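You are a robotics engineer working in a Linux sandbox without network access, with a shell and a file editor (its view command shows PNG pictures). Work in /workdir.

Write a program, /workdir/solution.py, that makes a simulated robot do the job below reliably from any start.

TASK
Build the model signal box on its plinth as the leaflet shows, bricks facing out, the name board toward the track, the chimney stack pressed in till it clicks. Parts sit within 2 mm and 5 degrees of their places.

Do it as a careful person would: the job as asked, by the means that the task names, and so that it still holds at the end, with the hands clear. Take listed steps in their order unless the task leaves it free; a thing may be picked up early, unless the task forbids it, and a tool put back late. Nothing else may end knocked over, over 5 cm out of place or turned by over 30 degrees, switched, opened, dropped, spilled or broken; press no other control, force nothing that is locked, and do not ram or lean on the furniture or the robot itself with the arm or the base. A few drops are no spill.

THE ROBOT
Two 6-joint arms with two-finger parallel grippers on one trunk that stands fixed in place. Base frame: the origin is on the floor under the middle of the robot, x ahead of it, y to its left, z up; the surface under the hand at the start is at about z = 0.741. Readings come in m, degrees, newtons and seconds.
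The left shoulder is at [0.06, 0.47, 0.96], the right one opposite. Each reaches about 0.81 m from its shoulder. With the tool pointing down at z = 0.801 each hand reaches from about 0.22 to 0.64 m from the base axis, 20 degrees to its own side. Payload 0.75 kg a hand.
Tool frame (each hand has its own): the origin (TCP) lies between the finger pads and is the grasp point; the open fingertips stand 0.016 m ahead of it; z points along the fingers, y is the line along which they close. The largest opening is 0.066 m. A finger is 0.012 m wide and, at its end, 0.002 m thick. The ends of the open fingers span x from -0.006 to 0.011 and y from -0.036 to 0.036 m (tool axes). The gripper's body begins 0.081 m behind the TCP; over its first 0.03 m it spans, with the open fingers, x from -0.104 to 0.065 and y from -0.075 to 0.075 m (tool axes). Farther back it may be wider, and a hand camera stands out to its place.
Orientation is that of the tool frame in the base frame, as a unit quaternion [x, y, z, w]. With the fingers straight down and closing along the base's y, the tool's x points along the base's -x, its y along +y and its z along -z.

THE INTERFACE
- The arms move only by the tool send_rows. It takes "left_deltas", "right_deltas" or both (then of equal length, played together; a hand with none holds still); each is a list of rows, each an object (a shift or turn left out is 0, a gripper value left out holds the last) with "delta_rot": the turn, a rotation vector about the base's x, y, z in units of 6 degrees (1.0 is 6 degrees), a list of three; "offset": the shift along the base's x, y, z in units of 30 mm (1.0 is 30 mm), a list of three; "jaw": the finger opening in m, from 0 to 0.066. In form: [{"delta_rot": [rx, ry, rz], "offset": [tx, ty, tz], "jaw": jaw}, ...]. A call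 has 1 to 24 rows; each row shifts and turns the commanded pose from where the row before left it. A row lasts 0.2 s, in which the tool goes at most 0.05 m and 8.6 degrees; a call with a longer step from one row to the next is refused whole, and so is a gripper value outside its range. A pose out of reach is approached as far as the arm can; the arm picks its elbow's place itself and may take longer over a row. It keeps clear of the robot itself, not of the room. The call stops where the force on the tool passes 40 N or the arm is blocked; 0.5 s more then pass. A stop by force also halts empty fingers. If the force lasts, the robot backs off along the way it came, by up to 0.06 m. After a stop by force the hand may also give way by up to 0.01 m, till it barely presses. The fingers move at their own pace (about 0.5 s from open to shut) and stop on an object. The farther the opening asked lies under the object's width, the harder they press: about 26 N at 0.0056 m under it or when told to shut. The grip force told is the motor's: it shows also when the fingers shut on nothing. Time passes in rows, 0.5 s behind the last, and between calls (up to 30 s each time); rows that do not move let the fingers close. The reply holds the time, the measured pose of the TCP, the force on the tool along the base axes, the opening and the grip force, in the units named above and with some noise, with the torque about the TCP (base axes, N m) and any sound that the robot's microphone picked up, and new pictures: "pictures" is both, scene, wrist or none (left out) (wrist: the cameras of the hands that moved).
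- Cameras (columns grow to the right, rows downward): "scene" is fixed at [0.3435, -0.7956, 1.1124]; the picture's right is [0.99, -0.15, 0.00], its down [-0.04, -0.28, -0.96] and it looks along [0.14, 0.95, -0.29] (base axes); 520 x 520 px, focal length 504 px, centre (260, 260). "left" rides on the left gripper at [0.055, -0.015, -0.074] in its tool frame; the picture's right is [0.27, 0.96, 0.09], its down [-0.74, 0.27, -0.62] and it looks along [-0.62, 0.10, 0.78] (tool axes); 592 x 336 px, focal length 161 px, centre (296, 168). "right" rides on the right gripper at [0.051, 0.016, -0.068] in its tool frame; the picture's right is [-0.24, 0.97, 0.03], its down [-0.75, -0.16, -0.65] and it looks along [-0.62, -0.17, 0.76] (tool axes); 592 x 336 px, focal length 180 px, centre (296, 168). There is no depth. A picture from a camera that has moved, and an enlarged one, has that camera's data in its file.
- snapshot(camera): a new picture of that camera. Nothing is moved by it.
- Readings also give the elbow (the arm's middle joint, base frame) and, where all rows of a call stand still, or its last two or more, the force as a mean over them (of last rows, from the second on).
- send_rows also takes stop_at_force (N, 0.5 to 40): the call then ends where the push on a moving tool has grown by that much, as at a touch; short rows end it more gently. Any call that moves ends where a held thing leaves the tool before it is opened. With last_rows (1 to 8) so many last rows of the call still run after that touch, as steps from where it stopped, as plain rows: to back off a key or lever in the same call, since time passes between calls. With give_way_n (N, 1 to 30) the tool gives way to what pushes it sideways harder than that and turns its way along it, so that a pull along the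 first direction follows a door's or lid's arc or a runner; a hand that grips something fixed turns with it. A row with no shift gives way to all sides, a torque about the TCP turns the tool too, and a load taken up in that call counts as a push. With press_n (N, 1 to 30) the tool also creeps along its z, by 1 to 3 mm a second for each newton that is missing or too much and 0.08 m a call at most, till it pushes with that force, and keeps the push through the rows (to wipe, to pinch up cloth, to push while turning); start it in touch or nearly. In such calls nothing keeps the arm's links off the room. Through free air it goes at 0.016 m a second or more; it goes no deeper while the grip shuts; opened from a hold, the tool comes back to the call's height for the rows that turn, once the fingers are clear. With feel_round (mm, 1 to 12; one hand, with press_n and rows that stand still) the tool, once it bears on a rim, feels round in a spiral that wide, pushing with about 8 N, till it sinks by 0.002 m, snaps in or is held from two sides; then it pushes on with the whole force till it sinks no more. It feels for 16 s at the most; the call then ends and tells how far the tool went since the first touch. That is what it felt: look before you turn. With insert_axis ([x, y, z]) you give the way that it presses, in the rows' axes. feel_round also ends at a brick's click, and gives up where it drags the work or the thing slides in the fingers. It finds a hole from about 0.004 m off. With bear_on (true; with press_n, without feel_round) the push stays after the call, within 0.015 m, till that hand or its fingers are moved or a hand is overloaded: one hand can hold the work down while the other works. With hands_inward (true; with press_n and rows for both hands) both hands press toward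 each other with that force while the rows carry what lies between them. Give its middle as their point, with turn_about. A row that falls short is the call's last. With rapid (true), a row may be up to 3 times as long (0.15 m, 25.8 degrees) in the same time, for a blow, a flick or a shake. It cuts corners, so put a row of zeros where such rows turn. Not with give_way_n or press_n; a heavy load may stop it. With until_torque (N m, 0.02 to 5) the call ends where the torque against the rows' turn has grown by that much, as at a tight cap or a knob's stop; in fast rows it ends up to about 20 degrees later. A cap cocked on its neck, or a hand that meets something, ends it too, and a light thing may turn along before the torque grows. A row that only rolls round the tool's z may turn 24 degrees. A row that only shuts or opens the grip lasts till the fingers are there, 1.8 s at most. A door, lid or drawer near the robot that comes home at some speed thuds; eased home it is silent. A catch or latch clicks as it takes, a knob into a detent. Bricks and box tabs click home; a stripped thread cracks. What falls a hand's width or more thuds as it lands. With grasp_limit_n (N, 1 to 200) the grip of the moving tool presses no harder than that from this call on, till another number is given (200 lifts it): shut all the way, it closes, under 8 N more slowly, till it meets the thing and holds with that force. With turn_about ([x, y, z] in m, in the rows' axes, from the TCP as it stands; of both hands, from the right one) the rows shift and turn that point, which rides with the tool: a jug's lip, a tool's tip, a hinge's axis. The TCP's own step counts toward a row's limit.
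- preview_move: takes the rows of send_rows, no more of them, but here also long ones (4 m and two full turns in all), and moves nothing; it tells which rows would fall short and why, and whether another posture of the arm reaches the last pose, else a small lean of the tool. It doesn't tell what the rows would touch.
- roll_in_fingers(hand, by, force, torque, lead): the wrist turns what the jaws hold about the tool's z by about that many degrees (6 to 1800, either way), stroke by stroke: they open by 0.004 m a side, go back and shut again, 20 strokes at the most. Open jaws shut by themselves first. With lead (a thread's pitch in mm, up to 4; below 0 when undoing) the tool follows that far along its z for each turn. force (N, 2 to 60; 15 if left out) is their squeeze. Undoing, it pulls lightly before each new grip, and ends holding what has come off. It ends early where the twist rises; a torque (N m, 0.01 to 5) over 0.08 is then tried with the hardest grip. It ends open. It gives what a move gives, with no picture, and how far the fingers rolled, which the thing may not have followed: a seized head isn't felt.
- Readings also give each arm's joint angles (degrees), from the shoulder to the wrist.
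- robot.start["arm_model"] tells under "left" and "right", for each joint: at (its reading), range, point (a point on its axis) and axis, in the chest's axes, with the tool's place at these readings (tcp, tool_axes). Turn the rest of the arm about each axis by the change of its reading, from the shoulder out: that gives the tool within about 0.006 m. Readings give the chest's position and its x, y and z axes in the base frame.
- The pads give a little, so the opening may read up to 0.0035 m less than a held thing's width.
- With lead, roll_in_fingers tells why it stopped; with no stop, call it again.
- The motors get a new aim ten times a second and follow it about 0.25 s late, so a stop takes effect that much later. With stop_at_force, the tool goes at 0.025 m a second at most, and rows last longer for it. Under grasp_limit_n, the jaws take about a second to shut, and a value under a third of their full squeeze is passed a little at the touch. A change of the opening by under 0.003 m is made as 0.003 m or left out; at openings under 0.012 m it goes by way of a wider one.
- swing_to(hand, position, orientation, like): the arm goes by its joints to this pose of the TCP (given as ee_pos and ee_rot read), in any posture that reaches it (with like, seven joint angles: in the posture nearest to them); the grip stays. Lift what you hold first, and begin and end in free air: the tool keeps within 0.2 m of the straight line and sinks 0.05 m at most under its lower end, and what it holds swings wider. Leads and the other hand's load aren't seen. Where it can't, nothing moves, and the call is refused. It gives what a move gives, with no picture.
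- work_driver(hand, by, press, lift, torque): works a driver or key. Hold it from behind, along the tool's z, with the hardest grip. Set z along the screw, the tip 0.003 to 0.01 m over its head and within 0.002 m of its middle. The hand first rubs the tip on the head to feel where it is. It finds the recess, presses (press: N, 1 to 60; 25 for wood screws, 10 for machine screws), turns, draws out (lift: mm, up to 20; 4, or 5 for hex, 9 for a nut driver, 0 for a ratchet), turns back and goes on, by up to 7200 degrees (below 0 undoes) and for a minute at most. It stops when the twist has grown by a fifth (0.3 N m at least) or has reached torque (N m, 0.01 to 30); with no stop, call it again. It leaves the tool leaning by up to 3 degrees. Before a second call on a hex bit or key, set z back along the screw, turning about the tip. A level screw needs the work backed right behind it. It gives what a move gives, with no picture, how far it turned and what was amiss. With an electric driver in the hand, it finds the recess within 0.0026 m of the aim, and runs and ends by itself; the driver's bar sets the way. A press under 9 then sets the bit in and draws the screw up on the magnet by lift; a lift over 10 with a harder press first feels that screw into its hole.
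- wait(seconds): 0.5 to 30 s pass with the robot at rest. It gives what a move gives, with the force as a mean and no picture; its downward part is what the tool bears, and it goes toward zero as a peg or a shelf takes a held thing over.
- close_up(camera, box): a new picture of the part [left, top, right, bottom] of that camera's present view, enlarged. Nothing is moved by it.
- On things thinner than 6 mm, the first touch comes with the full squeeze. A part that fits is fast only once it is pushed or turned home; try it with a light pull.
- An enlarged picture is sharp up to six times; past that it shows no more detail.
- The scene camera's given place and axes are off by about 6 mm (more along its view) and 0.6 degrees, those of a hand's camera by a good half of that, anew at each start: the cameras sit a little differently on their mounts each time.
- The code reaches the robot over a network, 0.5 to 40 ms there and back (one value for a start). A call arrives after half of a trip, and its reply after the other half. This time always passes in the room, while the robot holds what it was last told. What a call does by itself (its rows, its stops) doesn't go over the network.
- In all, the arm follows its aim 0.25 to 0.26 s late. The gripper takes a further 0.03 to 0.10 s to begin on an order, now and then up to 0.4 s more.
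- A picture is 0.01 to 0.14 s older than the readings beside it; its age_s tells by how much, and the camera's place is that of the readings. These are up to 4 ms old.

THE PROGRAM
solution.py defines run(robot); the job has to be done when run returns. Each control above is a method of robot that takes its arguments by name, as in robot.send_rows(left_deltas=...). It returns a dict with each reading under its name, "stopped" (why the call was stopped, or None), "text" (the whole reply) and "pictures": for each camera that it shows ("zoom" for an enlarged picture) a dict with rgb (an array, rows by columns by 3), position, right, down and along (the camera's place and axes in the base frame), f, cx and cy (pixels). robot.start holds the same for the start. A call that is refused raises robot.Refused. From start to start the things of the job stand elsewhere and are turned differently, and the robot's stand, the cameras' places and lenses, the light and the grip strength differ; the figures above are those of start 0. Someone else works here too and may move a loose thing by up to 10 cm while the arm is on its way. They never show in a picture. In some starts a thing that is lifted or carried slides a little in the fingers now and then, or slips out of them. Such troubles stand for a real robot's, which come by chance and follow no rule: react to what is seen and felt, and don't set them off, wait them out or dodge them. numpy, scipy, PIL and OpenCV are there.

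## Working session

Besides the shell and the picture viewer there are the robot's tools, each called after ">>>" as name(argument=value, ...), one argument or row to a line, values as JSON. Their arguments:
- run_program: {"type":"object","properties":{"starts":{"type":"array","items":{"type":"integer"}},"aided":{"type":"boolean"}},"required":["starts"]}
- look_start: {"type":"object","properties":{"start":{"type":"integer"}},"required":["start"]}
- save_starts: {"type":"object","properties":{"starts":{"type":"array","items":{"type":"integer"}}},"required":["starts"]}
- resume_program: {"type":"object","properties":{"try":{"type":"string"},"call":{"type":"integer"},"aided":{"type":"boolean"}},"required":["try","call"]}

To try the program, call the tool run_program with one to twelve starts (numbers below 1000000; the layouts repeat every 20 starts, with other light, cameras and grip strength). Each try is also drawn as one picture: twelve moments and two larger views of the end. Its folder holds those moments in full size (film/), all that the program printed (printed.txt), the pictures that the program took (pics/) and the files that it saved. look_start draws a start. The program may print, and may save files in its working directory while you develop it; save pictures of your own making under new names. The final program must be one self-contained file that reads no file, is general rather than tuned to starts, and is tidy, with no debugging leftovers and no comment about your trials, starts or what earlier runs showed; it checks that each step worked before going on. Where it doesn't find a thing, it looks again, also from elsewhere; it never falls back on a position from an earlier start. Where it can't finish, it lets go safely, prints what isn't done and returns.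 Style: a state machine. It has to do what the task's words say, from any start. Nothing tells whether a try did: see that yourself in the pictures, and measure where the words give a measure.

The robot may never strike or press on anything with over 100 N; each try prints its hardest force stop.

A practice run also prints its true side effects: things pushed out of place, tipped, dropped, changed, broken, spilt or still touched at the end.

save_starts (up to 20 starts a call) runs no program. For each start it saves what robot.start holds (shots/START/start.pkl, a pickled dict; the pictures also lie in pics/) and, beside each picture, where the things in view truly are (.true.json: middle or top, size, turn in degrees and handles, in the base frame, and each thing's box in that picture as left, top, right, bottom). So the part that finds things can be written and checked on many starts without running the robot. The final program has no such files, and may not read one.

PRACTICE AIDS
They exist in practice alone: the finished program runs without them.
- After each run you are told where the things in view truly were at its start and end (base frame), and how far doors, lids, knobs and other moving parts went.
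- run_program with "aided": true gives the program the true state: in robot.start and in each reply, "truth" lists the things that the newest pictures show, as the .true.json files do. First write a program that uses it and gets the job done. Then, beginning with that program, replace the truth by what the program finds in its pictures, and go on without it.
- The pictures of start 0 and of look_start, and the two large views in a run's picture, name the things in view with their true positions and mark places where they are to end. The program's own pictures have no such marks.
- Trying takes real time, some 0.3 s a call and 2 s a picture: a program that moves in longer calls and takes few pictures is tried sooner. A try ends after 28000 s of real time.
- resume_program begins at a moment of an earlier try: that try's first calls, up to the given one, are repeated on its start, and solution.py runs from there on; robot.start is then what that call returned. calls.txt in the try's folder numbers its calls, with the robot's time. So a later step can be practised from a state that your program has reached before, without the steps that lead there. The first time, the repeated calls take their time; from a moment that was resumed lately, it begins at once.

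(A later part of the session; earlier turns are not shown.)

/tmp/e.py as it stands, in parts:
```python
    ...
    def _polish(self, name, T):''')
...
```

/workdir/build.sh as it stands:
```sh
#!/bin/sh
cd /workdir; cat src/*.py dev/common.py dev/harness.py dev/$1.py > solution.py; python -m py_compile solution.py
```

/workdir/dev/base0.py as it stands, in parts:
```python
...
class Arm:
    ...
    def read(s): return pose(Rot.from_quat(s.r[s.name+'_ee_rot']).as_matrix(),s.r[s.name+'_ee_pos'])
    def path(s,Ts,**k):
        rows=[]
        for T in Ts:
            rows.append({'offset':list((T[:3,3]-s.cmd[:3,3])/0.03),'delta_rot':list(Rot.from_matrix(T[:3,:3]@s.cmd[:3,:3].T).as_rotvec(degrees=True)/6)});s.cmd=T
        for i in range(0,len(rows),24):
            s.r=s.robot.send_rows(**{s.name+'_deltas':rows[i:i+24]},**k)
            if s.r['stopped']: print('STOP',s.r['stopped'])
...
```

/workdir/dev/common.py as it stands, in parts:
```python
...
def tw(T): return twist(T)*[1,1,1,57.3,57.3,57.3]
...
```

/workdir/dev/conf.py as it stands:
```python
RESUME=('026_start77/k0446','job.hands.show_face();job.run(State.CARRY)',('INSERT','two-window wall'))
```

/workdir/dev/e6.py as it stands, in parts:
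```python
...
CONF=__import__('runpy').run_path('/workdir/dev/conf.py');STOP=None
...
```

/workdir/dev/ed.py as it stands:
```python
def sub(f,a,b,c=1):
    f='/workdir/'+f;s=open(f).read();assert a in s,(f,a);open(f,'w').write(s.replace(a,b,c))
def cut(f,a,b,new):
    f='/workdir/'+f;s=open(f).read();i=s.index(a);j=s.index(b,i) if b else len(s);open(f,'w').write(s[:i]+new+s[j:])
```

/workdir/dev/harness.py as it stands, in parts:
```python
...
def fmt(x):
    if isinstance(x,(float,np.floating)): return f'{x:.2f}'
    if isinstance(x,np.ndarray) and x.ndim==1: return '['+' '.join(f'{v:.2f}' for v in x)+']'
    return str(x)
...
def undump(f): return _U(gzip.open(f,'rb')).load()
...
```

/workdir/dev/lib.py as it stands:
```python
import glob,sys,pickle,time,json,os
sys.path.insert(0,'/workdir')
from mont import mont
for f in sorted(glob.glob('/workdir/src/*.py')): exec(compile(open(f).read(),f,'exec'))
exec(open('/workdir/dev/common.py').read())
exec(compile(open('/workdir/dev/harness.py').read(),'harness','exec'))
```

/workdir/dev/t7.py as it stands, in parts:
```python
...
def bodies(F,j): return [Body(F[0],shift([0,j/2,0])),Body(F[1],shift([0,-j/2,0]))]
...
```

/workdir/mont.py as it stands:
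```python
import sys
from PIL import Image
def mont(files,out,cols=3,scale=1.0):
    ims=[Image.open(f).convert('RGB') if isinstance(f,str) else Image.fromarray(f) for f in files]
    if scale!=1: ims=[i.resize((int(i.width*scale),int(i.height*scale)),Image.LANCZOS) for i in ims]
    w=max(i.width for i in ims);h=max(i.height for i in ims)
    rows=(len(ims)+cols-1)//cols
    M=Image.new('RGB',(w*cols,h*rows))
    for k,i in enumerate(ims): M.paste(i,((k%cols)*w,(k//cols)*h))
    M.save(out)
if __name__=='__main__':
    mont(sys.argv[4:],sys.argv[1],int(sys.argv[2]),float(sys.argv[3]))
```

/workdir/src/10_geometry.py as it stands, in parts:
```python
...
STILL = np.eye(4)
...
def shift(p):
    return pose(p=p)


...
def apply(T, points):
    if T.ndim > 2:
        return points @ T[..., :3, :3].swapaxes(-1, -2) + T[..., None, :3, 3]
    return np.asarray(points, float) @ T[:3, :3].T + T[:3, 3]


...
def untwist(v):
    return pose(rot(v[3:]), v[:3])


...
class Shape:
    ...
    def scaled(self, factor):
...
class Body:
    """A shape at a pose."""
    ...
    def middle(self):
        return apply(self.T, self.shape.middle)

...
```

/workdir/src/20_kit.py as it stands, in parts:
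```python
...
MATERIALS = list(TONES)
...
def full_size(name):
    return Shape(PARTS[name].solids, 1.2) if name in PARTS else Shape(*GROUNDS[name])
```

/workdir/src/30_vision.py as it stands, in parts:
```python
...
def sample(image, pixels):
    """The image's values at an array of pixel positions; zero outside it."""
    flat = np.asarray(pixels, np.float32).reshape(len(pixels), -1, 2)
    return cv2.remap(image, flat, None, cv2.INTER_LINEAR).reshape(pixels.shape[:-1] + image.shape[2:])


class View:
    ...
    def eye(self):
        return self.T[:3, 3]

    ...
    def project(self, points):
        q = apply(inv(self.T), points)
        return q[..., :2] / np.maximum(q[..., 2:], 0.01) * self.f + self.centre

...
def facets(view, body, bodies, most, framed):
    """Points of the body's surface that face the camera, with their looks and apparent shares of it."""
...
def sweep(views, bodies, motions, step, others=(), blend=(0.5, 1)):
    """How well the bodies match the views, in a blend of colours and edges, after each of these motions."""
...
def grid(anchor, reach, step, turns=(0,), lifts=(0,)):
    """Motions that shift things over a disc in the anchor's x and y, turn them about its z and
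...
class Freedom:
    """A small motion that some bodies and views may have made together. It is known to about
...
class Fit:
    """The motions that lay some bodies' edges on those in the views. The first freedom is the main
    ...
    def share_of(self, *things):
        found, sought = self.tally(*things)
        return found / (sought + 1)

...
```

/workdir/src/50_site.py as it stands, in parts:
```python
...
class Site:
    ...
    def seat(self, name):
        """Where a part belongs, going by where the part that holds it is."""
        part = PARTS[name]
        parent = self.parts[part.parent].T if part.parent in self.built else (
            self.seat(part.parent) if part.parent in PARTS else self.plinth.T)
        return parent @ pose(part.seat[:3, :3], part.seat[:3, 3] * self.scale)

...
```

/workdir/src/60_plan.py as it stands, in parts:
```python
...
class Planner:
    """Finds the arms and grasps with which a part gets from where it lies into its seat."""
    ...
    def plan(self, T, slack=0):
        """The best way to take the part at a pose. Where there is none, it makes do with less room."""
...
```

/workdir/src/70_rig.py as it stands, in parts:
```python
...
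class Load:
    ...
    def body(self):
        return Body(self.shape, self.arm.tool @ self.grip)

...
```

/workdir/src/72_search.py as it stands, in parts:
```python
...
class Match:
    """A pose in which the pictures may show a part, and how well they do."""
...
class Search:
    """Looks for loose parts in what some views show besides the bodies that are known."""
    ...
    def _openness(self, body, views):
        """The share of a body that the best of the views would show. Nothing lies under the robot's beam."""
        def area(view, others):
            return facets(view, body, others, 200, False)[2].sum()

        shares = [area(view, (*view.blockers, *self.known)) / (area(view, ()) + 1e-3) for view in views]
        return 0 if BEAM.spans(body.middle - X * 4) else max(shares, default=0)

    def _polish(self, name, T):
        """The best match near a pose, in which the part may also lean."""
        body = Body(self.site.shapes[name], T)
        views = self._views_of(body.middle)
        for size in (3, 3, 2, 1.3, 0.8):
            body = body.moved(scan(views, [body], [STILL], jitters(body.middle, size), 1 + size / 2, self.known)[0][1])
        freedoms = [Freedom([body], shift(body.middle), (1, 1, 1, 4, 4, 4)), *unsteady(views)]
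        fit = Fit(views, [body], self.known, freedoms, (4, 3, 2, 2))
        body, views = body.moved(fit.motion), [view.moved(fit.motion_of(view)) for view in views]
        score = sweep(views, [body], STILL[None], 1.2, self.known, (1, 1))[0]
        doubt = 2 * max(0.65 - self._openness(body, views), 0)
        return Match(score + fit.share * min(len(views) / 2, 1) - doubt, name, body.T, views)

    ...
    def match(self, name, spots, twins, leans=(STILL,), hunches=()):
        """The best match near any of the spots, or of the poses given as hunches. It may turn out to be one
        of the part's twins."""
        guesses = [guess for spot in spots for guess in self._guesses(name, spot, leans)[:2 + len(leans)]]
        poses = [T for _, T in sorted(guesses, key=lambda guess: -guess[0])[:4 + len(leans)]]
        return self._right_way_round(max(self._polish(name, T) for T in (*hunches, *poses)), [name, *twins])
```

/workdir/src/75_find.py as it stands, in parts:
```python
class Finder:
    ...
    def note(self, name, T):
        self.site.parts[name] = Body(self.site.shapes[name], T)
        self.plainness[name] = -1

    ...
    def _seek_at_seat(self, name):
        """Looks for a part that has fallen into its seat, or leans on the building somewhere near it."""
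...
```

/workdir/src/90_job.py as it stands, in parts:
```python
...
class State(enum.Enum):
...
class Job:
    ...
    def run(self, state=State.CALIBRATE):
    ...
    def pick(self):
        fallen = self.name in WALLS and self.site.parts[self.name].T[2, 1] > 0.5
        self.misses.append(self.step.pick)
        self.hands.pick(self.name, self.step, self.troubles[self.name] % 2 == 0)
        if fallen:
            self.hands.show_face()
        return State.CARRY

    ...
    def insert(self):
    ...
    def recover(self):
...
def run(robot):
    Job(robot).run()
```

```bash
cd /workdir; for r in 57 71 78 38; do echo $r; ls runs/036_start$r/ | grep '^k' | tail -42 | tr '\n' ' ' | sed 's/.pkl//g'; echo; done; cat dev/e6.py; cat dev/e8.py
```

```text
57
k0203_INSPECT k0235_CARRY k0302_INSPECT k0336_CARRY k0403_INSPECT k0440_CARRY k0516_INSPECT k0546_RECOVER k0560_INSPECT k0582_RECOVER k0596_INSPECT k0618_RECOVER k0632_INSPECT k0654_RECOVER k0668_INSPECT k0690_RECOVER k0704_INSPECT k0726_RECOVER k0740_INSPECT k0762_RECOVER k0776_INSPECT k0798_RECOVER k0812_INSPECT k0834_RECOVER k0848_INSPECT k0870_RECOVER k0884_INSPECT k0906_RECOVER k0920_INSPECT 
71
k0233_INSPECT k0269_CARRY k0351_INSPECT k0389_CARRY k0403_RECOVER k0606_RECOVER k0789_RECOVER k0972_RECOVER 
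78
k0212_INSPECT k0242_CARRY k0311_INSPECT k0343_CARRY k0422_INSPECT k0456_CARRY k0517_INSPECT k0550_CARRY k0613_INSPECT k0648_CARRY k0694_INSPECT k0726_CARRY k0773_INSPECT k0806_CARRY k0848_INSPECT k0885_CARRY k0903_RECOVER k0931_INSPECT k0936_RECOVER k0947_INSPECT k0953_RECOVER k0964_RECOVER k1053_INSPECT k1064_RECOVER k1075_INSPECT k1076_RECOVER k1085_INSPECT k1086_RECOVER k1095_INSPECT k1096_RECOVER k1105_INSPECT k1106_RECOVER k1115_INSPECT k1116_RECOVER k1125_INSPECT k1126_RECOVER k1135_INSPECT 
38
k0215_INSPECT k0245_CARRY k0348_INSPECT k0380_CARRY k0440_INSPECT k0475_CARRY k0538_INSPECT k0568_CARRY k0634_INSPECT k0668_CARRY k0683_RECOVER k0803_INSPECT k0804_RECOVER k0818_INSPECT k0819_RECOVER k0831_INSPECT k0832_RECOVER k0844_INSPECT k0845_RECOVER k0857_INSPECT k0858_RECOVER k0870_INSPECT k0871_RECOVER k0883_INSPECT k0884_RECOVER k0896_INSPECT k0897_RECOVER k0909_INSPECT k0910_RECOVER k0922_INSPECT k0923_RECOVER k0935_INSPECT 

class Enough(BaseException): pass
CONF=__import__('runpy').run_path('/workdir/dev/conf.py');STOP=None
def watch(job,state):
    global JOB
    JOB=job;trace('STATE',state.name,job.name,'t',round(time.time()-T0),'cpu',round(time.process_time()-C0),'MB',__import__('resource').getrusage(0).ru_maxrss>>10)
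    if state.name in('INSPECT','CARRY','RECOVER','PRESS'): keep(state.name,job,TAP.truth)
    if (state.name,job.name)==STOP or os.path.exists('/workdir/dev/STOP'): raise Enough
    if 'meddle' in globals(): meddle(job,state)
def run(robot):
    global TAP,T0,C0,STOP
    T0,C0=time.time(),time.process_time();TAP=Tap(robot)
    try:
        if robot.start['clock']>5:
            f,state,STOP=CONF['RESUME'];f=__import__('glob').glob('/workdir/runs/'+f+'*')[0]
            job,TAP.truth=undump(f);TAP.n=int(os.path.basename(f)[1:5]);job.planner=Planner(job.site,job.rig.arms.values(),job.name)
            if state and '(' in state: exec(state,globals(),{'job':job})
            else: job.run(State[state or f.split('/')[-1][6:-4]])
        else: Job(TAP).run()
    except Enough: pass
    except Exception: trace('CRASH',traceback.format_exc());raise

PLAN=None
def meddle(job,state):
    global PLAN
    if PLAN is None:
        r=np.random.default_rng(int(abs(TAP.start['left_ee_pos'][0]*1e4+TAP.start['right_ee_pos'][1]*1e7)));N=list(PARTS)
        big=['floor','cabin','roof','chimney']
        PLAN=dict(drop=[*r.choice(big,2,replace=False),*r.choice([n for n in N if n not in big],1)],seen=[],roof=r.choice([4,8,25],2)*r.choice([-1,1],2),h=r.uniform(-3,11));trace('PLAN',str(PLAN))
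    if state is State.INSPECT and job.name not in PLAN['seen']:
        PLAN['seen'].append(job.name)
        try:
            m=job.finder._examine(job.name,job.site.seat(job.name),[]);trace('EMPTY',job.name,m.quality,tw(inv(job.site.seat(job.name))@m.T))
        except Trouble as e: trace('EMPTY',job.name,e)
    if state is State.INSERT and job.name in PLAN['drop']:
        PLAN['drop'].remove(job.name);old=Insertion._land
        def land(self):
            Insertion._land=old
            if PLAN['h']<2: old(self)
            else: self._go(self._entry(PLAN['h']))
            a=self.arm;a.grip(min(a.opening+14,66));self.hands.rise(a);a.grip(0);raise Trouble('TEST DROP')
        Insertion._land=land
    if state is State.CHECK and job.fast and PLAN['roof'] is not None:
        d,PLAN['roof']=PLAN['roof'],None;T=job.site.parts['chimney'].T
        try:
            p=Planner(job.site,job.rig.arms.values(),'chimney').plan(T);job.hands.pick('chimney',p,False);job.hands.set_down(shift((*d,7))@T);job.worker=p.arm;job.finder.note('chimney',T)
        except Trouble as e: trace('MEDDLE failed',e)

class Enough(BaseException): pass
CONF=__import__('runpy').run_path('/workdir/dev/conf.py');STOP=None
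def watch(job,state):
    global JOB
    JOB=job;trace('STATE',state.name,job.name,'t',round(time.time()-T0),'cpu',round(time.process_time()-C0),'MB',__import__('resource').getrusage(0).ru_maxrss>>10)
    if state.name in('INSPECT','CARRY','RECOVER','PRESS'): keep(state.name,job,TAP.truth)
    if (state.name,job.name)==STOP or os.path.exists('/workdir/dev/STOP'): raise Enough
    if 'meddle' in globals(): meddle(job,state)
def run(robot):
    global TAP,T0,C0,STOP
    T0,C0=time.time(),time.process_time();TAP=Tap(robot)
    try:
        if robot.start['clock']>5:
            f,state,STOP=CONF['RESUME'];f=__import__('glob').glob('/workdir/runs/'+f+'*')[0]
            job,TAP.truth=undump(f);TAP.n=int(os.path.basename(f)[1:5]);job.planner=Planner(job.site,job.rig.arms.values(),job.name)
            if state and '(' in state: exec(state,globals(),{'job':job})
            else: job.run(State[state or f.split('/')[-1][6:-4]])
        else: Job(TAP).run()
    except Enough: pass
    except Exception: trace('CRASH',traceback.format_exc());raise
```

```bash
cd /workdir && for x in 57:516 71:403 78:903 38:683; do r=${x%:*}; n=${x#*:}; grep -m1 -E "^ *$n[ :.]" runs/036_start$r/calls.txt | cut -c1-120; done; python - <<'E'
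import re
for f in ('e6','e7','e8'):
    s=open(f'/workdir/dev/{f}.py').read()
    s=s.replace("f,state,STOP=CONF['RESUME'];","R=CONF['RESUME'];f,state,STOP=R[min(R,key=lambda c:abs(c-robot.start['clock']))] if isinstance(R,dict) else R;")
    s=s.replace("job.planner=Planner(job.site","job.misses=[];job.site.board.shape=full_size('board').scaled(job.site.scale);job.planner=Planner(job.site",1)
    open(f'/workdir/dev/{f}.py','w').write(s)
E
ls dev/STOP 2>/dev/null
```

```text
516 1001.5 s close_up
403 866.5 s send_rows
903 1719.3 s send_rows
683 1295.1 s send_rows
```

```bash
cd /workdir && cat > dev/conf.py <<'E'
RESUME={1001.5:('036_start57/k0516',None,('INSPECT','floor')),
866.5:('036_start71/k0403',None,('INSPECT','one-window wall')),
1719.3:('036_start78/k0903',None,('INSPECT','lever frame')),
1295.1:('036_start38/k0683',None,('INSPECT','stairs'))}
E
./build.sh e6
```

```text
(no output)
```

>>> resume_program(
  try="036_start57",
  call=516,
)

```text
start 57: the simulator could not run this start; take another
```

>>> resume_program(
  try="036_start71",
  call=403,
)

```text
start 71: the program ran to its end; ended at 3073 s after 795 calls; force stops 0; side effects: none; picture: runs/038_start71/film.png
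truly, at the start (base frame, m): two-window wall middle [0.497, 0.103, 0.767], turned -92.0 degrees; flue wall middle [0.426, 0.092, 0.767], turned -92.0 degrees; door wall middle [0.351, 0.135, 0.767], turned -92.0 degrees; one-window wall middle [0.334, 0.066, 0.767], turned -87.0 degrees; socketed floor middle [0.536, -0.201, 0.751], turned 122.0 degrees; lever frame middle [0.543, -0.379, 0.76], turned -56.0 degrees; model stove middle [0.332, -0.252, 0.763], turned -64.0 degrees; model desk middle [0.524, -0.398, 0.755], turned -70.0 degrees; glazed cabin middle [0.505, -0.312, 0.768], turned 87.0 degrees; slate roof middle [0.391, -0.304, 0.759], turned -46.0 degrees; green stair unit middle [0.469, -0.398, 0.772], turned 119.0 degrees; brick chimney stack middle [0.289, -0.224, 0.75], turned 67.0 degrees; signal box plinth middle [0.372, -0.135, 0.774], turned -92.0 degrees; signal box kit board middle [0.414, -0.137, 0.742], turned -92.0 degrees; blue plug middle [0.502, 0.277, 0.739], turned 88.0 degrees; red plug middle [0.578, 0.274, 0.739], turned 88.0 degrees
truly, at the end (base frame, m): two-window wall middle [0.353, -0.125, 0.784], turned -77.0 degrees; flue wall middle [0.407, -0.112, 0.78], turned 88.0 degrees; door wall middle [0.351, 0.135, 0.767], turned -92.0 degrees; one-window wall middle [0.334, 0.066, 0.767], turned -87.0 degrees; socketed floor middle [0.536, -0.201, 0.751], turned 122.0 degrees; lever frame middle [0.543, -0.379, 0.76], turned -56.0 degrees; model stove middle [0.332, -0.252, 0.763], turned -64.0 degrees; model desk middle [0.524, -0.398, 0.755], turned -70.0 degrees; glazed cabin middle [0.505, -0.312, 0.768], turned 87.0 degrees; slate roof middle [0.391, -0.304, 0.759], turned -46.0 degrees; green stair unit middle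 [0.469, -0.398, 0.772], turned 119.0 degrees; brick chimney stack middle [0.289, -0.224, 0.75], turned 67.0 degrees
SURVEY: the two-window wall is nowhere to be seen
SURVEY: the two-window wall is nowhere to be seen
SURVEY: the two-window wall is nowhere to be seen
SURVEY: the two-window wall is nowhere to be seen
Not done: two-window wall, one-window wall, door wall, floor, stairs, desk, stove, lever frame, cabin, roof, chimney
```

```bash
cd /workdir; ls runs | tail -4; ls runs/038_start71 | head -40 | tr '\n' ' '; grep -E "at seat|seek|STATE|TROUBLE" runs/038_start71/trace.txt | cut -c1-150 | head -40
```

```text
036_start71
036_start74
036_start78
038_start71
calls.txt film film.png k0403_RECOVER.pkl k0605_seat.pkl k0611_RECOVER.pkl k0803_seat.pkl k0810_RECOVER.pkl k0997_seat.pkl k1003_RECOVER.pkl k1190_seat.pkl log.pkl pics printed.txt solution.py trace.txt v0605_seat.jpg v0611_examine.jpg v0792_examine.jpg v0803_seat.jpg v0810_examine.jpg v0997_seat.jpg v1003_examine.jpg v1190_seat.jpg v1196_examine.jpg #403 STATE RECOVER two-window wall t 0 cpu 0 MB 151
#411 STATE SURVEY two-window wall t 13 cpu 1 MB 167
#432 seek two-window wall two-window wall 0.15 0.15 [107.05 174.06 7.29]
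#432 seek two-window wall two-window wall -0.23 -0.23 [149.41 182.37 -9.46]
#432 seek two-window wall two-window wall -0.04 -0.04 [-7.21 -10.36 15.27]
#507 seek two-window wall two-window wall 0.11 0.11 [271.43 183.30 -4.75]
#507 seek two-window wall two-window wall 0.09 0.09 [196.67 174.79 3.68]
#507 seek two-window wall two-window wall 0.09 0.09 [196.67 174.79 3.68]
#593 seek two-window wall two-window wall 0.37 0.37 [-462.45 211.29 -30.50]
#593 seek two-window wall two-window wall -0.03 -0.03 [54.52 -53.62 2.51]
#593 seek two-window wall two-window wall -0.03 -0.03 [54.52 -53.62 2.51]
#605 at seat two-window wall 0.74 [7.31 5.35 27.20 90.75 -17.67 41.34]
#611 TROUBLE the two-window wall is nowhere to be seen
#611 STATE RECOVER two-window wall t 492 cpu 144 MB 439
#615 STATE SURVEY two-window wall t 500 cpu 145 MB 439
#700 seek two-window wall two-window wall 0.08 0.08 [294.56 182.87 -6.26]
#700 seek two-window wall two-window wall 0.07 0.07 [180.78 195.55 -6.35]
#700 seek two-window wall two-window wall -0.02 -0.02 [-433.93 199.49 -2.31]
#792 seek two-window wall two-window wall 1.08 0.72 [172.96 163.41 -12.25]
#792 seek two-window wall two-window wall 0.23 0.23 [-461.73 198.53 -28.98]
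#792 seek two-window wall two-window wall 0.13 0.13 [-440.15 194.62 -2.56]
#803 at seat two-window wall 0.79 [-0.59 34.34 -0.51 -0.01 -1.59 -179.89]
#810 TROUBLE the two-window wall is nowhere to be seen
#810 STATE RECOVER two-window wall t 950 cpu 278 MB 533
#814 STATE SURVEY two-window wall t 957 cpu 278 MB 533
#899 seek two-window wall two-window wall 0.31 0.31 [202.49 180.28 2.73]
#899 seek two-window wall two-window wall 0.10 0.10 [147.04 -16.34 -5.42]
#899 seek two-window wall two-window wall 0.17 0.17 [-436.56 184.32 -29.10]
#985 seek two-window wall two-window wall 0.12 0.12 [-444.48 198.28 -21.16]
#985 seek two-window wall two-window wall 0.10 0.10 [45.37 -60.30 3.78]
#985 seek two-window wall two-window wall 0.10 0.10 [45.37 -60.30 3.78]
#997 at seat two-window wall 0.78 [7.50 5.15 26.95 90.39 -17.77 41.23]
#1003 TROUBLE the two-window wall is nowhere to be seen
#1003 STATE RECOVER two-window wall t 1380 cpu 403 MB 533
#1007 STATE SURVEY two-window wall t 1387 cpu 404 MB 533
#1092 seek two-window wall two-window wall 0.34 0.34 [226.11 151.06 -6.35]
#1092 seek two-window wall two-window wall 0.34 0.34 [226.11 151.06 -6.35]
#1092 seek two-window wall two-window wall 0.34 0.34 [226.11 151.06 -6.35]
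#1178 seek two-window wall two-window wall 0.25 0.25 [-449.00 196.70 -23.35]
#1178 seek two-window wall two-window wall 0.11 0.11 [45.95 -58.84 7.44]
```

View /workdir/runs/038_start71/v0605_seat.jpg

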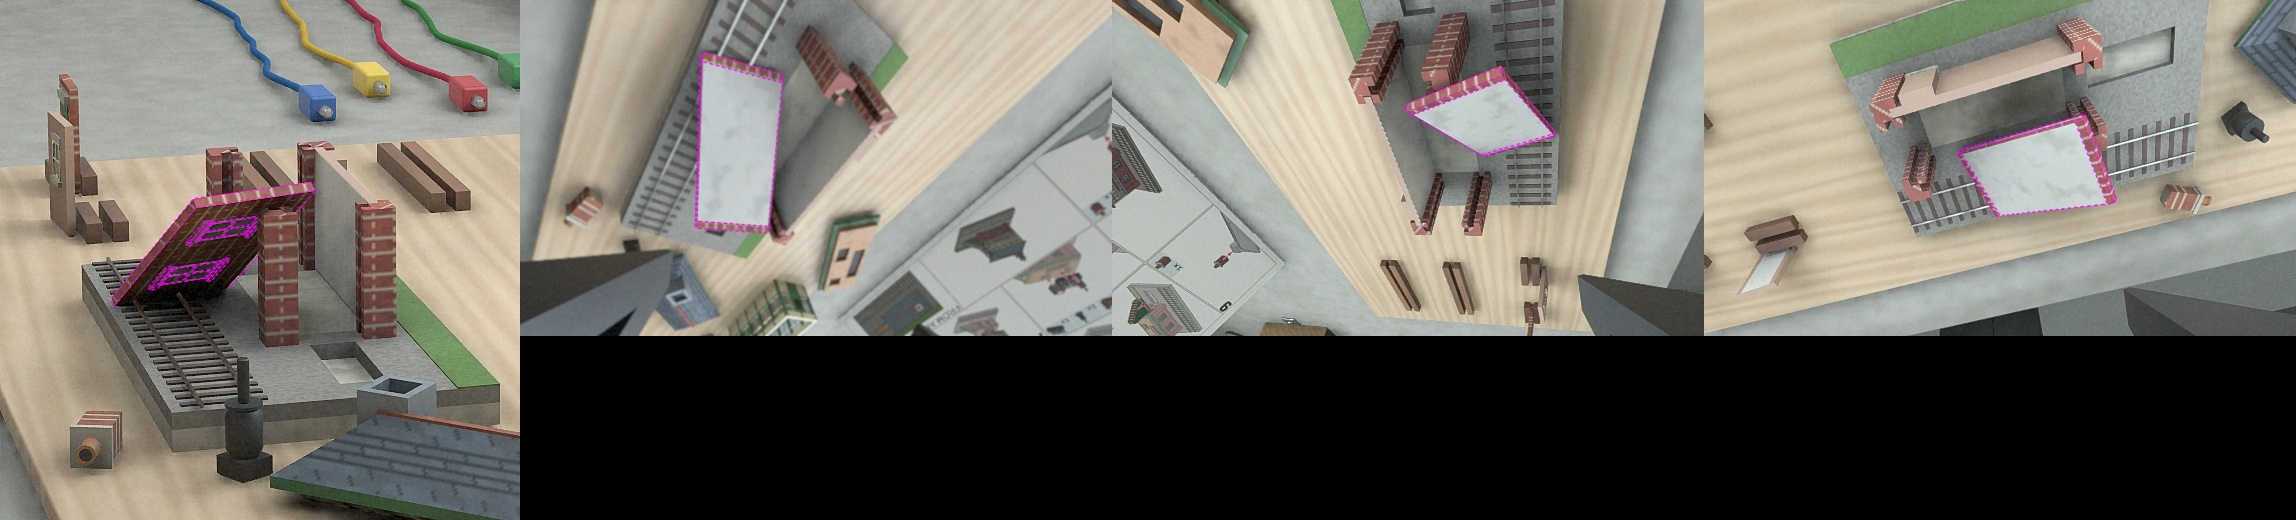

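```bash
cd /workdir/dev && export OMP_NUM_THREADS=1 && cat ../src/30_vision.py && cat harness.py | head -80
```

```text
# ---------------------------------------------------------------------------------------------
# Matching shapes with pictures
# ---------------------------------------------------------------------------------------------

def sample(image, pixels):
    """The image's values at an array of pixel positions; zero outside it."""
    flat = np.asarray(pixels, np.float32).reshape(len(pixels), -1, 2)
    return cv2.remap(image, flat, None, cv2.INTER_LINEAR).reshape(pixels.shape[:-1] + image.shape[2:])


class View:
    """A picture, its camera's pose and lens, and the pieces of the robot that stand in its way."""

    def __init__(self, camera, rgb, f, centre, T, blockers=()):
        self.camera, self.rgb, self.f, self.centre, self.T = camera, rgb, f, centre, T
        self.blockers = list(blockers)
        self.size = np.array(rgb.shape[1::-1])
        self.cast = np.zeros(3, np.float32)
        self.free = np.ones(rgb.shape[:2], np.float32)
        self.grounds = dict.fromkeys((WOOD, TABLE), np.ones(rgb.shape[:2], np.uint8))
        self._cache = {}

    def _cached(self, key, make):
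        if key not in self._cache:
            self._cache[key] = make()
        return self._cache[key]

    def forget(self):
        """Drops all that has been worked out from the picture."""
        self._cache.clear()

    @property
    def eye(self):
        return self.T[:3, 3]

    @property
    def smooth(self):
        return self._cached('smooth', lambda: cv2.GaussianBlur(self.rgb.astype(np.float32), (0, 0), 0.7))

    @property
    def tones(self):
        """Redness, blueness and brightness, on a log scale."""
        mix = np.array([[1, -1, 0], [0, -1, 1], [1 / 3, 1 / 3, 1 / 3]])
        return self._cached('tones', lambda: cv2.transform(np.log(self.smooth + 10), mix))

    def move(self, motion):
        self.T, self.blockers = motion @ self.T, [body.moved(motion) for body in self.blockers]
        return self

    def moved(self, motion):
        return copy.copy(self).move(motion)

    def project(self, points):
        q = apply(inv(self.T), points)
        return q[..., :2] / np.maximum(q[..., 2:], 0.01) * self.f + self.centre

    def pixels_per_mm(self, point):
        return self.f / max((point - self.eye) @ self.T[:3, 2], 30)

    def frames(self, points, border=3):
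        pixels = self.project(points)
        return ((pixels > border) & (pixels < self.size - 1 - border)).all(-1)

    def sees(self, points, bodies):
        seen = np.ones(len(points), bool)
        for body in bodies:
            seen[seen] = ~body.hides(points[seen], self.eye)
        return seen

    def reduced(self, factor):
        """The same view with pixels about that many times as large."""
        factor = 2 ** (max(round(2 * np.log2(factor)), 0) / 2)

        def shrunk(image):
            return cv2.resize(image, None, fx=1 / factor, fy=1 / factor, interpolation=cv2.INTER_AREA)

        def make():
            small = View(self.camera, shrunk(self.rgb), self.f / factor, (self.centre + 0.5) / factor - 0.5, self.T)
            small.cast, small.free = self.cast, shrunk(self.free)
            small.grounds = {material: shrunk(region) for material, region in self.grounds.items()}
            return small

        small = self._cached(factor, make)
        small.T, small.blockers = self.T, self.blockers
        return small

    def _cover(self, lumps):
        covered = np.zeros(self.free.shape, np.uint8)
        for corners in lumps:
            if ((corners - self.eye) @ self.T[:3, 2]).min() > 0:
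                outline = np.clip(self.project(corners), -3e4, 3e4).round().astype(np.int32)
                cv2.fillConvexPoly(covered, cv2.convexHull(outline), 1)
        return covered

    def mask(self, bodies, grounds=()):
        """Leaves the pixels that these bodies and the blockers cover out of all searches. The materials of
        the grounds count as background wherever these are; the table does so round the board."""
        rim = np.ones((5, 5))
        lumps = [apply(body.T, corners) for body in (*self.blockers, *bodies) for corners in body.shape.lumps]
        self.free = np.float32(1 - cv2.dilate(self._cover(lumps), rim))
        if grounds:
            coats = [(material, apply(body.T, corners)) for body in grounds for material, corners in body.shape.coats]
            regions = {k: self._cover(corners for material, corners in coats if material == k) for k in dict(coats)}
            regions[TABLE] = 1 - regions[WOOD]
            self.grounds = {k: cv2.dilate(region, rim, iterations=2) for k, region in regions.items() if region.any()}
        self.forget()

    def balance(self, bodies):
        """Finds the picture's exposure and colour cast from the bodies that it is known to show."""
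        differences = []
        for body in bodies:
            points, looks, _ = facets(self, body, bodies, 6000, True)
            if len(points):
                pixels = self.project(points)
                differences += list((sample(self.tones, pixels) - LOOK_TONES[looks])[sample(self.free, pixels) > 0.9])
        if len(differences) < 10:
            differences = self.tones[self.free == self.free.max()][::20] - LOOK_TONES[0]
        self.cast = np.median(differences, 0).astype(np.float32)
        self.forget()

    def _likeness(self, look):
        spread = LOOK_SPREADS[look]
        mix = np.c_[np.diag(1 / spread), -(LOOK_TONES[look] + self.cast) / spread]
        distance = cv2.transform(np.square(cv2.transform(self.tones, mix)), np.ones((1, 3)))
        return np.float32(1 / spread.prod()) / np.square(np.square(1 + distance / 6))

    def _background(self, but):
        return self._cached(('background', but), lambda: sum(
            region * self._likeness(2 * k + side) for k, region in self.grounds.items() for side in (0, 1) if k != but))

    def evidence(self, look):
        """From 1 where a pixel has that look to -1 where it has that of the background."""
        def make():
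            own, ground = self._likeness(look), self._background(look // 2 if look // 2 in (WOOD, TABLE) else None)
            return (own - ground - 20) / (own + ground + 40) * self.free

        return self._cached(('evidence', look), make)

    @property
    def grain(self):
        """The strength of the edges, as a vector at twice the angle of their normal."""
        def make():
            image = np.log(self.smooth + 25)
            gx, gy = cv2.Sobel(image, -1, 1, 0), cv2.Sobel(image, -1, 0, 1)
            xx, xy, yy = (cv2.transform(m, np.ones((1, 3))) for m in (gx * gx, gx * gy, gy * gy))
            return np.dstack([xx - yy, 2 * xy]) * (self.free / (xx + yy + 0.5))[..., None]

        return self._cached('grain', make)


def facets(view, body, bodies, most, framed):
    """Points of the body's surface that face the camera, with their looks and apparent shares of it."""
    shape = body.shape
    points, normals = apply(body.T, shape.points[:most]), shape.facing[:most] @ body.T[:3, :3].T
    slant = np.sum(normals * unit(view.eye - points), 1)
    keep = (slant > 0.15) & (view.frames(points) if framed else True)
    keep[keep] = view.sees(points[keep], bodies)
    looks = 2 * shape.materials[:most] + (normals[:, 2] < 0.5)
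    return points[keep], looks[keep], slant[keep] / len(points)


class Outline:
    """Pieces of a body's edges, each some pixels long, that a view can see past the given bodies."""

    def __init__(self, view, body, bodies, length, framed=True):
        shape = body.shape
        ends = apply(body.T, shape.ends)
        span = np.linalg.norm(np.diff(view.project(ends), axis=1)[:, 0], axis=1)
        count = np.where(span > 2.5, np.clip(np.round(span / length), 1, 150), 0).astype(int)
        k = np.repeat(np.arange(len(count)), count)
        steps = (ends[k, 1] - ends[k, 0]) / count[k, None]
        points = ends[k, 0] + steps * (np.arange(len(k)) - (np.cumsum(count) - count)[k] + 0.5)[:, None]
        normals = shape.normals[k] @ body.T[:3, :3].T
        facing = np.einsum('nkj,nj->nk', normals, view.eye - points) > 0
        bend = np.sum(normals[:, 0] * normals[:, 1], 1)
        rounded = (bend > 0.9) & (bend < 0.999) & facing.all(1)
        keep = facing.any(1) & ~rounded & view.frames(points, 4 if framed else -view.size.min())
        keep[keep] = view.sees(points[keep], bodies)
        self.points, self.runs = points[keep], k[keep]
        self.pixels = view.project(self.points)
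        self.along = (view.project(self.points + 0.01 * steps[keep]) - self.pixels) * 100
        self.across = unit(self.along) @ np.array([[0, 1], [-1, 0]])
        crease = facing[keep].all(1) & (shape.sides[self.runs, 0] == shape.sides[self.runs, 1])
        self.weights = np.minimum(np.linalg.norm(self.along, axis=1) / length, 1) * np.where(crease, 0.5, 1)
        self.weights[shape.sides[self.runs, 0] == SLEEPER] *= 0.2    # one looks like the next

    def steps_nearby(self, view, reach):
        """The steps in colour across each piece: how far off they lie and how clear they are."""
        across, along = np.arange(-reach - 2, reach + 3), np.linspace(-0.4, 0.4, 5)
        grid = (self.pixels[:, None, None] + self.along[:, None, None] * along[:, None, None]
                + self.across[:, None, None] * across[:, None])
        profile = sample(view.smooth, np.clip(grid, 0, view.size - 1)).mean(1)
        slope = np.linalg.norm((profile[:, 2:] - profile[:, :-2]) / (profile.mean(1, keepdims=True) + 25), axis=2)
        before, at, after = slope[:, :-2], slope[:, 1:-1], slope[:, 2:]
        peak = (at >= before) & (at > after) & (at > 0.04)
        fraction = np.where(peak, 0.5 * (before - after) / np.minimum(before - 2 * at + after, -1e-6), 0)
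        return across[2:-2] + fraction, np.where(peak, at / (at + 0.15), 0)


def sweep(views, bodies, motions, step, others=(), blend=(0.5, 1)):
    """How well the bodies match the views, in a blend of colours and edges, after each of these motions."""
    total, weight = np.zeros(len(motions)), np.full(len(motions), 0.3)
    for whole, body in itertools.product(views, bodies):
        scale = whole.pixels_per_mm(body.middle)
        inside = np.flatnonzero(whole.frames(apply(motions, body.middle[None])[:, 0], -0.5 * body.shape.radius * scale))
        if not len(inside):
            continue
        view = whole.reduced(step * scale / 2)
        lens = np.array([[view.f, 0, view.centre[0]], [0, view.f, view.centre[1]], [0, 0, 1]]) @ inv(view.T)[:3]
        lenses = np.ascontiguousarray((lens @ motions[inside]).transpose(1, 2, 0), np.float32)

        def read(image, points):
            u, v, w = np.c_[points, np.ones(len(points))].astype(np.float32) @ lenses
            w = np.maximum(w, 1)
            return cv2.remap(image, u / w, v / w, cv2.INTER_LINEAR)

        points, looks, areas = facets(view, body, (*bodies, *others), 400 if len(motions) > 1 else 6000, False)
        length = max(3.0, body.shape.radius * view.pixels_per_mm(body.middle) / 6)
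        outline = Outline(view, body, (*bodies, *others), length, False)
        if len(points) < 10 or len(outline.points) < 5:
            continue
        colour = sum(areas[looks == k] @ read(view.evidence(k), points[looks == k]) for k in set(looks))
        nx, ny = outline.across.T
        wanted = np.c_[nx * nx - ny * ny, 2 * nx * ny] * (outline.weights / outline.weights.sum())[:, None]
        edges = np.einsum('nmk,nk->m', read(view.grain, outline.points), wanted.astype(np.float32))
        broadness = min(7 * areas.sum(), 1)
        total[inside] += broadness * (blend[0] * colour / areas.sum() + blend[1] * edges)
        weight[inside] += broadness * read(view.free, points[::4]).mean(0)
    return total / weight


def grid(anchor, reach, step, turns=(0,), lifts=(0,)):
    """Motions that shift things over a disc in the anchor's x and y, turn them about its z and
    lift them along it."""
    marks = np.arange(-(reach // step), reach // step + 1) * step
    spots = [(x, y, z) for x in marks for y in marks for z in lifts if np.hypot(x, y) <= reach + step / 2]
    local = np.tile([turn(Z, degrees) for degrees in turns], (len(spots), 1, 1))
    local[:, :3, 3] = np.repeat(spots, len(turns), 0)
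    return anchor @ local @ inv(anchor)


def scan(views, bodies, starts, motions, step, others=()):
    """For each motion to start with, the best one to follow it: scores and whole motions, the best first."""
    found = []
    for start in starts:
        scores = sweep(views, [body.moved(start) for body in bodies], motions, step, others)
        found.append((scores.max(), motions[scores.argmax()] @ start))
    return sorted(found, key=lambda item: -item[0])


class Freedom:
    """A small motion that some bodies and views may have made together. It is known to about
    `spread`: three shifts along the anchor's axes and three turns about them, in degrees."""

    def __init__(self, members, anchor, spread):
        self.members, self.anchor = members, anchor
        self.spread = np.r_[spread[:3], np.radians(spread[3:])]


def unsteady(views, factor=1):
    """The freedoms that stand for how well the cameras' poses are known."""
    return [Freedom([view], view.T, factor * np.repeat((0.3, 0.03) if view.camera == 'scene' else (0.6, 0.15), 3))
            for view in views]


class Fit:
    """The motions that lay some bodies' edges on those in the views. The first freedom is the main
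    one and begins with `start`."""

    def __init__(self, views, bodies, others, freedoms, reaches=(8, 6, 4, 3, 2), start=STILL):
        self.freedoms, self.x = freedoms, np.zeros((len(freedoms), 6))
        self.x[0] = twist(inv(freedoms[0].anchor) @ start @ freedoms[0].anchor)
        prior = np.diag(1 / np.concatenate([freedom.spread for freedom in freedoms]) ** 2)
        self.information, self.tallies = prior, {}
        for reach in reaches:
            moved = {thing: thing.moved(self.motion_of(thing)) for thing in (*views, *bodies)}
            rows = {(view, body): row for view in views for body in bodies
                    if (row := self._rows(view, body, moved, [*map(moved.get, bodies), *others], reach))}
            if not rows:
                break
            slopes, offsets, clarity, weights = (np.concatenate(c) for c in zip(*rows.values()))
            change, each = np.zeros(self.x.size), np.arange(len(slopes))
            for width in np.geomspace(reach / 2, max(reach / 5, 0.6), 6):
                votes = clarity / (1 + ((offsets - (slopes @ change)[:, None]) / width) ** 2 / 2) ** 2
                best = votes.argmax(1)
                trust = votes[each, best] * weights / width ** 2
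                self.information = slopes.T * trust @ slopes + prior
                pull = slopes.T @ (trust * offsets[each, best]) - prior @ self.x.ravel()
                change = np.linalg.solve(self.information, pull)
            self.x = np.array([twist(untwist(step) @ untwist(x)) for step, x in zip(change.reshape(-1, 6), self.x)])
            firsts = np.cumsum([0, *(len(row[0]) for row in rows.values())])[:-1]
            self.tallies = dict(zip(rows, np.add.reduceat(np.c_[weights * (votes[each, best] > 0.1), weights], firsts)))

    def _rows(self, view, body, moved, hiding, reach):
        camera = moved[view]
        outline = Outline(camera, moved[body], (*camera.blockers, *hiding), 12)
        if not len(outline.points):
            return None
        q = apply(inv(camera.T), outline.points)
        pull = np.c_[outline.across, -np.sum(outline.across * q[:, :2], 1) / q[:, 2]] * (camera.f / q[:, 2:])
        slopes = np.zeros((len(q), len(self.freedoms), 6))
        for k, freedom in enumerate(self.freedoms):
            if sign := (body in freedom.members) - (view in freedom.members):
                local = sign * pull @ camera.T[:3, :3].T @ freedom.anchor[:3, :3]
                slopes[:, k] = np.c_[local, np.cross(apply(inv(freedom.anchor), outline.points), local)]
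        return slopes.reshape(len(q), -1), *outline.steps_nearby(view, reach), outline.weights

    def _motions(self):
        return [freedom.anchor @ untwist(x) @ inv(freedom.anchor) for freedom, x in zip(self.freedoms, self.x)]

    @property
    def motion(self):
        return self._motions()[0]

    def motion_of(self, thing):
        motions = [motion for motion, freedom in zip(self._motions(), self.freedoms) if thing in freedom.members]
        return functools.reduce(np.matmul, motions, STILL)

    def tally(self, *things):
        """How many pieces of edge, of these bodies and in these views, were found and how many sought."""
        return sum((tally for pair, tally in self.tallies.items() if set(things) <= set(pair)), np.zeros(2))

    def share_of(self, *things):
        found, sought = self.tally(*things)
        return found / (sought + 1)

    @property
    def share(self):
        return self.share_of()


def best_fit(starts, *terms):
    """The best of the fits that begin with these motions; a very good one ends the search."""
    best = None
    for start in starts:
        fit = Fit(*terms, start=start)
        if not best or fit.share > best.share + 0.01:
            best = fit
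        if best.share > 0.85:
            break
    return best


def nudges(T, size):
    """No motion, then shifts either way along the axes of a pose."""
    return [STILL, *(shift(sign * size * axis) for axis in T[:3, :3].T for sign in (1, -1))]

# ---- dev harness
import sys, os, traceback
class Tap:
    def __init__(s,robot,n0=0):
        s.robot=robot;s.start=robot.start;s.Refused=robot.Refused;s.n=n0;s.truth={};s.log=[]
        s.note(robot.start);put(dict(robot.start))
    def note(s,r):
        for t in r.get('truth') or []: s.truth[t['name']]=t
    def __getattr__(s,k):
        f=getattr(s.robot,k)
        def g(**a):
            r=f(**a);s.n+=1;s.note(r);s.last=r
            put((s.n,k,a,{**r,'pictures':{c:{**p,'rgb':cv2.imencode('.png',np.asarray(p['rgb']))[1]} for c,p in (r.get('pictures') or {}).items()}}))
            extra={x:y for x,y in r.items() if x not in KNOWN and not x.startswith(('left','right')) and 'times; it' not in x}
            if extra or r.get('stopped'): trace('REPLY',r.get('stopped'),extra)
            return r
        return g
KNOWN={'stops so far','stopped','text','clock','chest position','chest axes','pictures','arm_model','truth'}
TAP=None
def fmt(x):
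    if isinstance(x,(float,np.floating)): return f'{x:.2f}'
    if isinstance(x,np.ndarray) and x.ndim==1: return '['+' '.join(f'{v:.2f}' for v in x)+']'
    return str(x)
def trace(*a): print(f'#{TAP.n if TAP else 0}',*map(fmt,a),file=open('trace.txt','a') if TAP else None)
class _P(pickle.Pickler):
    def persistent_id(s,o):
        if isinstance(o,Tap): return 'TAP'
        if isinstance(o,type) and o.__module__==__name__ and globals().get(o.__name__) is o: return o.__name__
    def reducer_override(s,o):
        if isinstance(o,View):
            o=copy.copy(o);o._cache={};return o.__reduce_ex__(4)
        if isinstance(o,(Relief,Planner)): return type(None),()
        return NotImplemented
class _U(pickle.Unpickler):
    def persistent_load(s,k): return globals()[k]
import gzip
def dump(o,f):
    with gzip.open(f,'wb',1) as h: _P(h).dump(o)
def undump(f): return _U(gzip.open(f,'rb')).load()
def keep(tag,*o): dump(o,f'k{TAP.n:04d}_{tag}.pkl')
def show(tag,views,bodies,others=()):
    ims=[draw(v,bodies,1,others) for v in views];h=max(i.shape[0] for i in ims)
    cv2.imwrite(f'v{TAP.n:04d}_{tag}.jpg',np.hstack([np.pad(i,((0,h-i.shape[0]),(0,0),(0,0))) for i in ims])[...,::-1])
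def truth_of(name): return TAP.truth[TN.get(name,name)]

class Replay:
    Refused=ValueError
    def __init__(s,d,n=0):
        s.start,log=read_log(d);s.log=[l for l in log if l[0]>n]
    def __getattr__(s,k):
        def g(**a):
            while True:
                if k!='close_up' and s.log[0][1]=='close_up': return s.prev
                n,kk,_,r=s.log.pop(0)
                if kk==k: break
            if k!='close_up': s.prev=r
            TAP.n=n-1
            return {**r,'pictures':{c:{**p,'rgb':cv2.imdecode(p['rgb'],1)} for c,p in r['pictures'].items()}}
        return g
def save_log(): pass
def put(o):
    if not os.getcwd().endswith('/dev'):
        with open('log.pkl','ab') as h: pickle.dump(o,h)
def read_log(d):
    h=open(f'/workdir/runs/{d}/log.pkl','rb');s=pickle.load(h);L=[]
    if isinstance(s,tuple): return s
    while h.peek(1): L.append(pickle.load(h))
    return s,L

def tell(self, tag, T=None):
    trace('  ', tag, tw(self.now)[2:], 'togo', self.to_go, 'depths', self.depths,
          *(() if T is None else ('err', self.now[:3, 3] - T[:3, 3])), 'Fz', self.arm.lift)
```

```bash
cd /workdir/dev && export OMP_NUM_THREADS=1 && cat > t58.py <<'E'
from lib import *
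site,views,name=undump(sys.argv[1])
x=np.array(eval(sys.argv[2]));x[3:]=np.radians(x[3:])
T=site.seat(name)@untwist(x)
S=Search(site,views,site.bodies())
m=S._polish(name,T);body=Body(site.shapes[name],m.T)
print(m.quality,S._openness(body,m.views))
fit=Fit(m.views,[body],S.known,[Freedom([body],shift(body.middle),(1,1,1,4,4,4))],(2,))
for v in m.views:
    p,l,a=facets(v,body,[body,*S.known],6000,True)
    t=sample(v.tones,v.project(p))-v.cast
    print(v.camera,fmt(fit.share_of(v)),fmt(sweep([v],[body],STILL[None],1.2,S.known,(1,0))[0]),fmt(sweep([v],[body],STILL[None],1.2,S.known,(0,1))[0]),[(MATERIALS[k//2],int(k%2),fmt(np.median(t[l==k],0))) for k in set(l) if (l==k).mean()>.15])
E
python t58.py ../runs/038_start71/k0605_seat.pkl "[7.31,5.35,27.20,90.75,-17.67,41.34]"; grep -n "def tw" -A3 common.py lib.py
```

```text
0.7477322539732585 0.9976120701993224
right 0.85 -0.60 0.50 [('plaster', 0, '[-0.11 0.21 0.13]')]
left 0.73 -0.69 0.49 [('plaster', 0, '[-0.11 0.18 0.15]')]
right 0.86 -0.61 0.47 [('plaster', 0, '[-0.12 0.18 0.10]')]
scene 0.77 -0.13 0.34 [('brick', 1, '[0.26 0.00 -1.58]')]
common.py:6:def tw(T): return twist(T)*[1,1,1,57.3,57.3,57.3]
common.py-7-def draw(v,bs,sc=1,others=(),g=0.75):
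common.py-8-    im=cv2.resize((255*(v.rgb/255.)**g).astype(np.uint8),None,fx=sc,fy=sc,interpolation=cv2.INTER_CUBIC)
common.py-9-    for i,b in enumerate(bs):
```

```bash
cd /workdir && export OMP_NUM_THREADS=1 && python - <<'E'
import sys
sys.path.insert(0,'/workdir/dev')
from ed import *
sub('src/72_search.py','''        score = sweep(views, [body], STILL[None], 1.2, self.known, (1, 1))[0]
        doubt = 2 * max(0.65 - self._openness(body, views), 0)
        return Match(score + fit.share''','''        colours, edges = (sweep(views, [body], STILL[None], 1.2, self.known, blend)[0] for blend in np.eye(2))
        if np.abs(body.T[2, :3]).max() < 0.95:    # how a leaning part is lit is not known
            colours = max(colours, -0.15)
        doubt = 2 * max(0.65 - self._openness(body, views), 0)
        return Match(colours + edges + fit.share''')
E
cd dev; cat > t59.py <<'E'
from lib import *
for f in sys.argv[1:]:
    site,views,name=undump(f);t=time.time()
    body=Body(site.shapes[name],site.seat(name))
    S=Search(site,views,site.bodies())
    spots = apply(grid(shift(body.middle), 28, 20), body.middle[None])[:, 0]
    m=S.match(name, spots, [], Search.ANY_LEANS, [body.T]);print(f[-14:],fmt(m.quality),fmt(tw(inv(body.T)@m.T)),time.time()-t)
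job,_=undump(sys.argv[1].rsplit('/',1)[0]+'/k0611_RECOVER.pkl')
job.finder.note(name,m.T);t=time.time()
s=Planner(job.site,job.rig.arms.values(),name).plan(m.T)
print(s and (s.arm.name,*map(fmt,(s.cost,s.width,s.opening,np.degrees(np.arccos(-s.pick[2,2])),np.degrees(np.arcsin(s.pick[2,1])),(inv(m.T)@s.pick)[:3,3],time.time()-t))))
E
python t59.py ../runs/038_start71/k{0803,1190,0605}_seat.pkl
```

```text
k0803_seat.pkl 1.24 [7.52 5.34 27.34 90.80 -17.66 41.36] 64.85570979118347
k1190_seat.pkl 1.20 [7.36 5.26 27.23 90.77 -17.57 41.42] 56.60053253173828
k0605_seat.pkl 1.20 [7.31 5.35 27.20 90.75 -17.67 41.34] 64.96100425720215
('right', '13.36', '46.51', '66.00', '22.46', '-0.18', '[24.88 -3.86 23.26]', '51.17')
```

```bash
cd /workdir && rm -f runs/038_start71/log.pkl; rm -rf runs/038_start71/pics; cat > dev/conf.py <<'E'
RESUME={1001.5:('036_start57/k0516',None,('INSPECT','floor')),
866.5:('036_start71/k0403','job.recover();job.finder.last_seen.clear();job.finder._seek_at_seat(job.name);job.troubles[job.name]=6;job.run(State.SURVEY)',('INSPECT','one-window wall')),
1719.3:('036_start78/k0903','job.troubles[job.name]=6;job.run(State.RECOVER)',('INSPECT','lever frame')),
1295.1:('036_start38/k0683','job.troubles[job.name]=6;job.run(State.RECOVER)',('INSPECT','stairs'))}
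E
./build.sh e6; df -h /workdir | tail -1; free -m | head -2
```

```text
/dev/vda        252G  7.9G   74G  10% /
               total        used        free      shared  buff/cache   available
Mem:            3983         361        3582          13         278        3621
```

>>> resume_program(
  try="036_start71",
  call=403,
)

```text
start 71: the program ran to its end; ended at 1188 s after 150 calls; force stops 0; side effects: none; picture: runs/039_start71/film.png
truly, at the start (base frame, m): two-window wall middle [0.497, 0.103, 0.767], turned -92.0 degrees; flue wall middle [0.426, 0.092, 0.767], turned -92.0 degrees; door wall middle [0.351, 0.135, 0.767], turned -92.0 degrees; one-window wall middle [0.334, 0.066, 0.767], turned -87.0 degrees; socketed floor middle [0.536, -0.201, 0.751], turned 122.0 degrees; lever frame middle [0.543, -0.379, 0.76], turned -56.0 degrees; model stove middle [0.332, -0.252, 0.763], turned -64.0 degrees; model desk middle [0.524, -0.398, 0.755], turned -70.0 degrees; glazed cabin middle [0.505, -0.312, 0.768], turned 87.0 degrees; slate roof middle [0.391, -0.304, 0.759], turned -46.0 degrees; green stair unit middle [0.469, -0.398, 0.772], turned 119.0 degrees; brick chimney stack middle [0.289, -0.224, 0.75], turned 67.0 degrees; signal box plinth middle [0.372, -0.135, 0.774], turned -92.0 degrees; signal box kit board middle [0.414, -0.137, 0.742], turned -92.0 degrees; blue plug middle [0.502, 0.277, 0.739], turned 88.0 degrees; red plug middle [0.578, 0.274, 0.739], turned 88.0 degrees
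truly, at the end (base frame, m): two-window wall middle [0.369, -0.112, 0.78], turned -92.0 degrees; flue wall middle [0.408, -0.113, 0.78], turned 88.0 degrees; door wall middle [0.351, 0.135, 0.767], turned -92.0 degrees; one-window wall middle [0.334, 0.066, 0.767], turned -87.0 degrees; socketed floor middle [0.536, -0.201, 0.751], turned 122.0 degrees; lever frame middle [0.543, -0.379, 0.76], turned -56.0 degrees; model stove middle [0.332, -0.252, 0.763], turned -64.0 degrees; model desk middle [0.524, -0.398, 0.755], turned -70.0 degrees; glazed cabin middle [0.505, -0.312, 0.768], turned 87.0 degrees; slate roof middle [0.391, -0.304, 0.759], turned -46.0 degrees; green stair unit middle [0.469, -0.398, 0.772], turned 119.0 degrees; brick chimney stack middle [0.289, -0.223, 0.75], turned 67.0 degrees
In place: two-window wall
```

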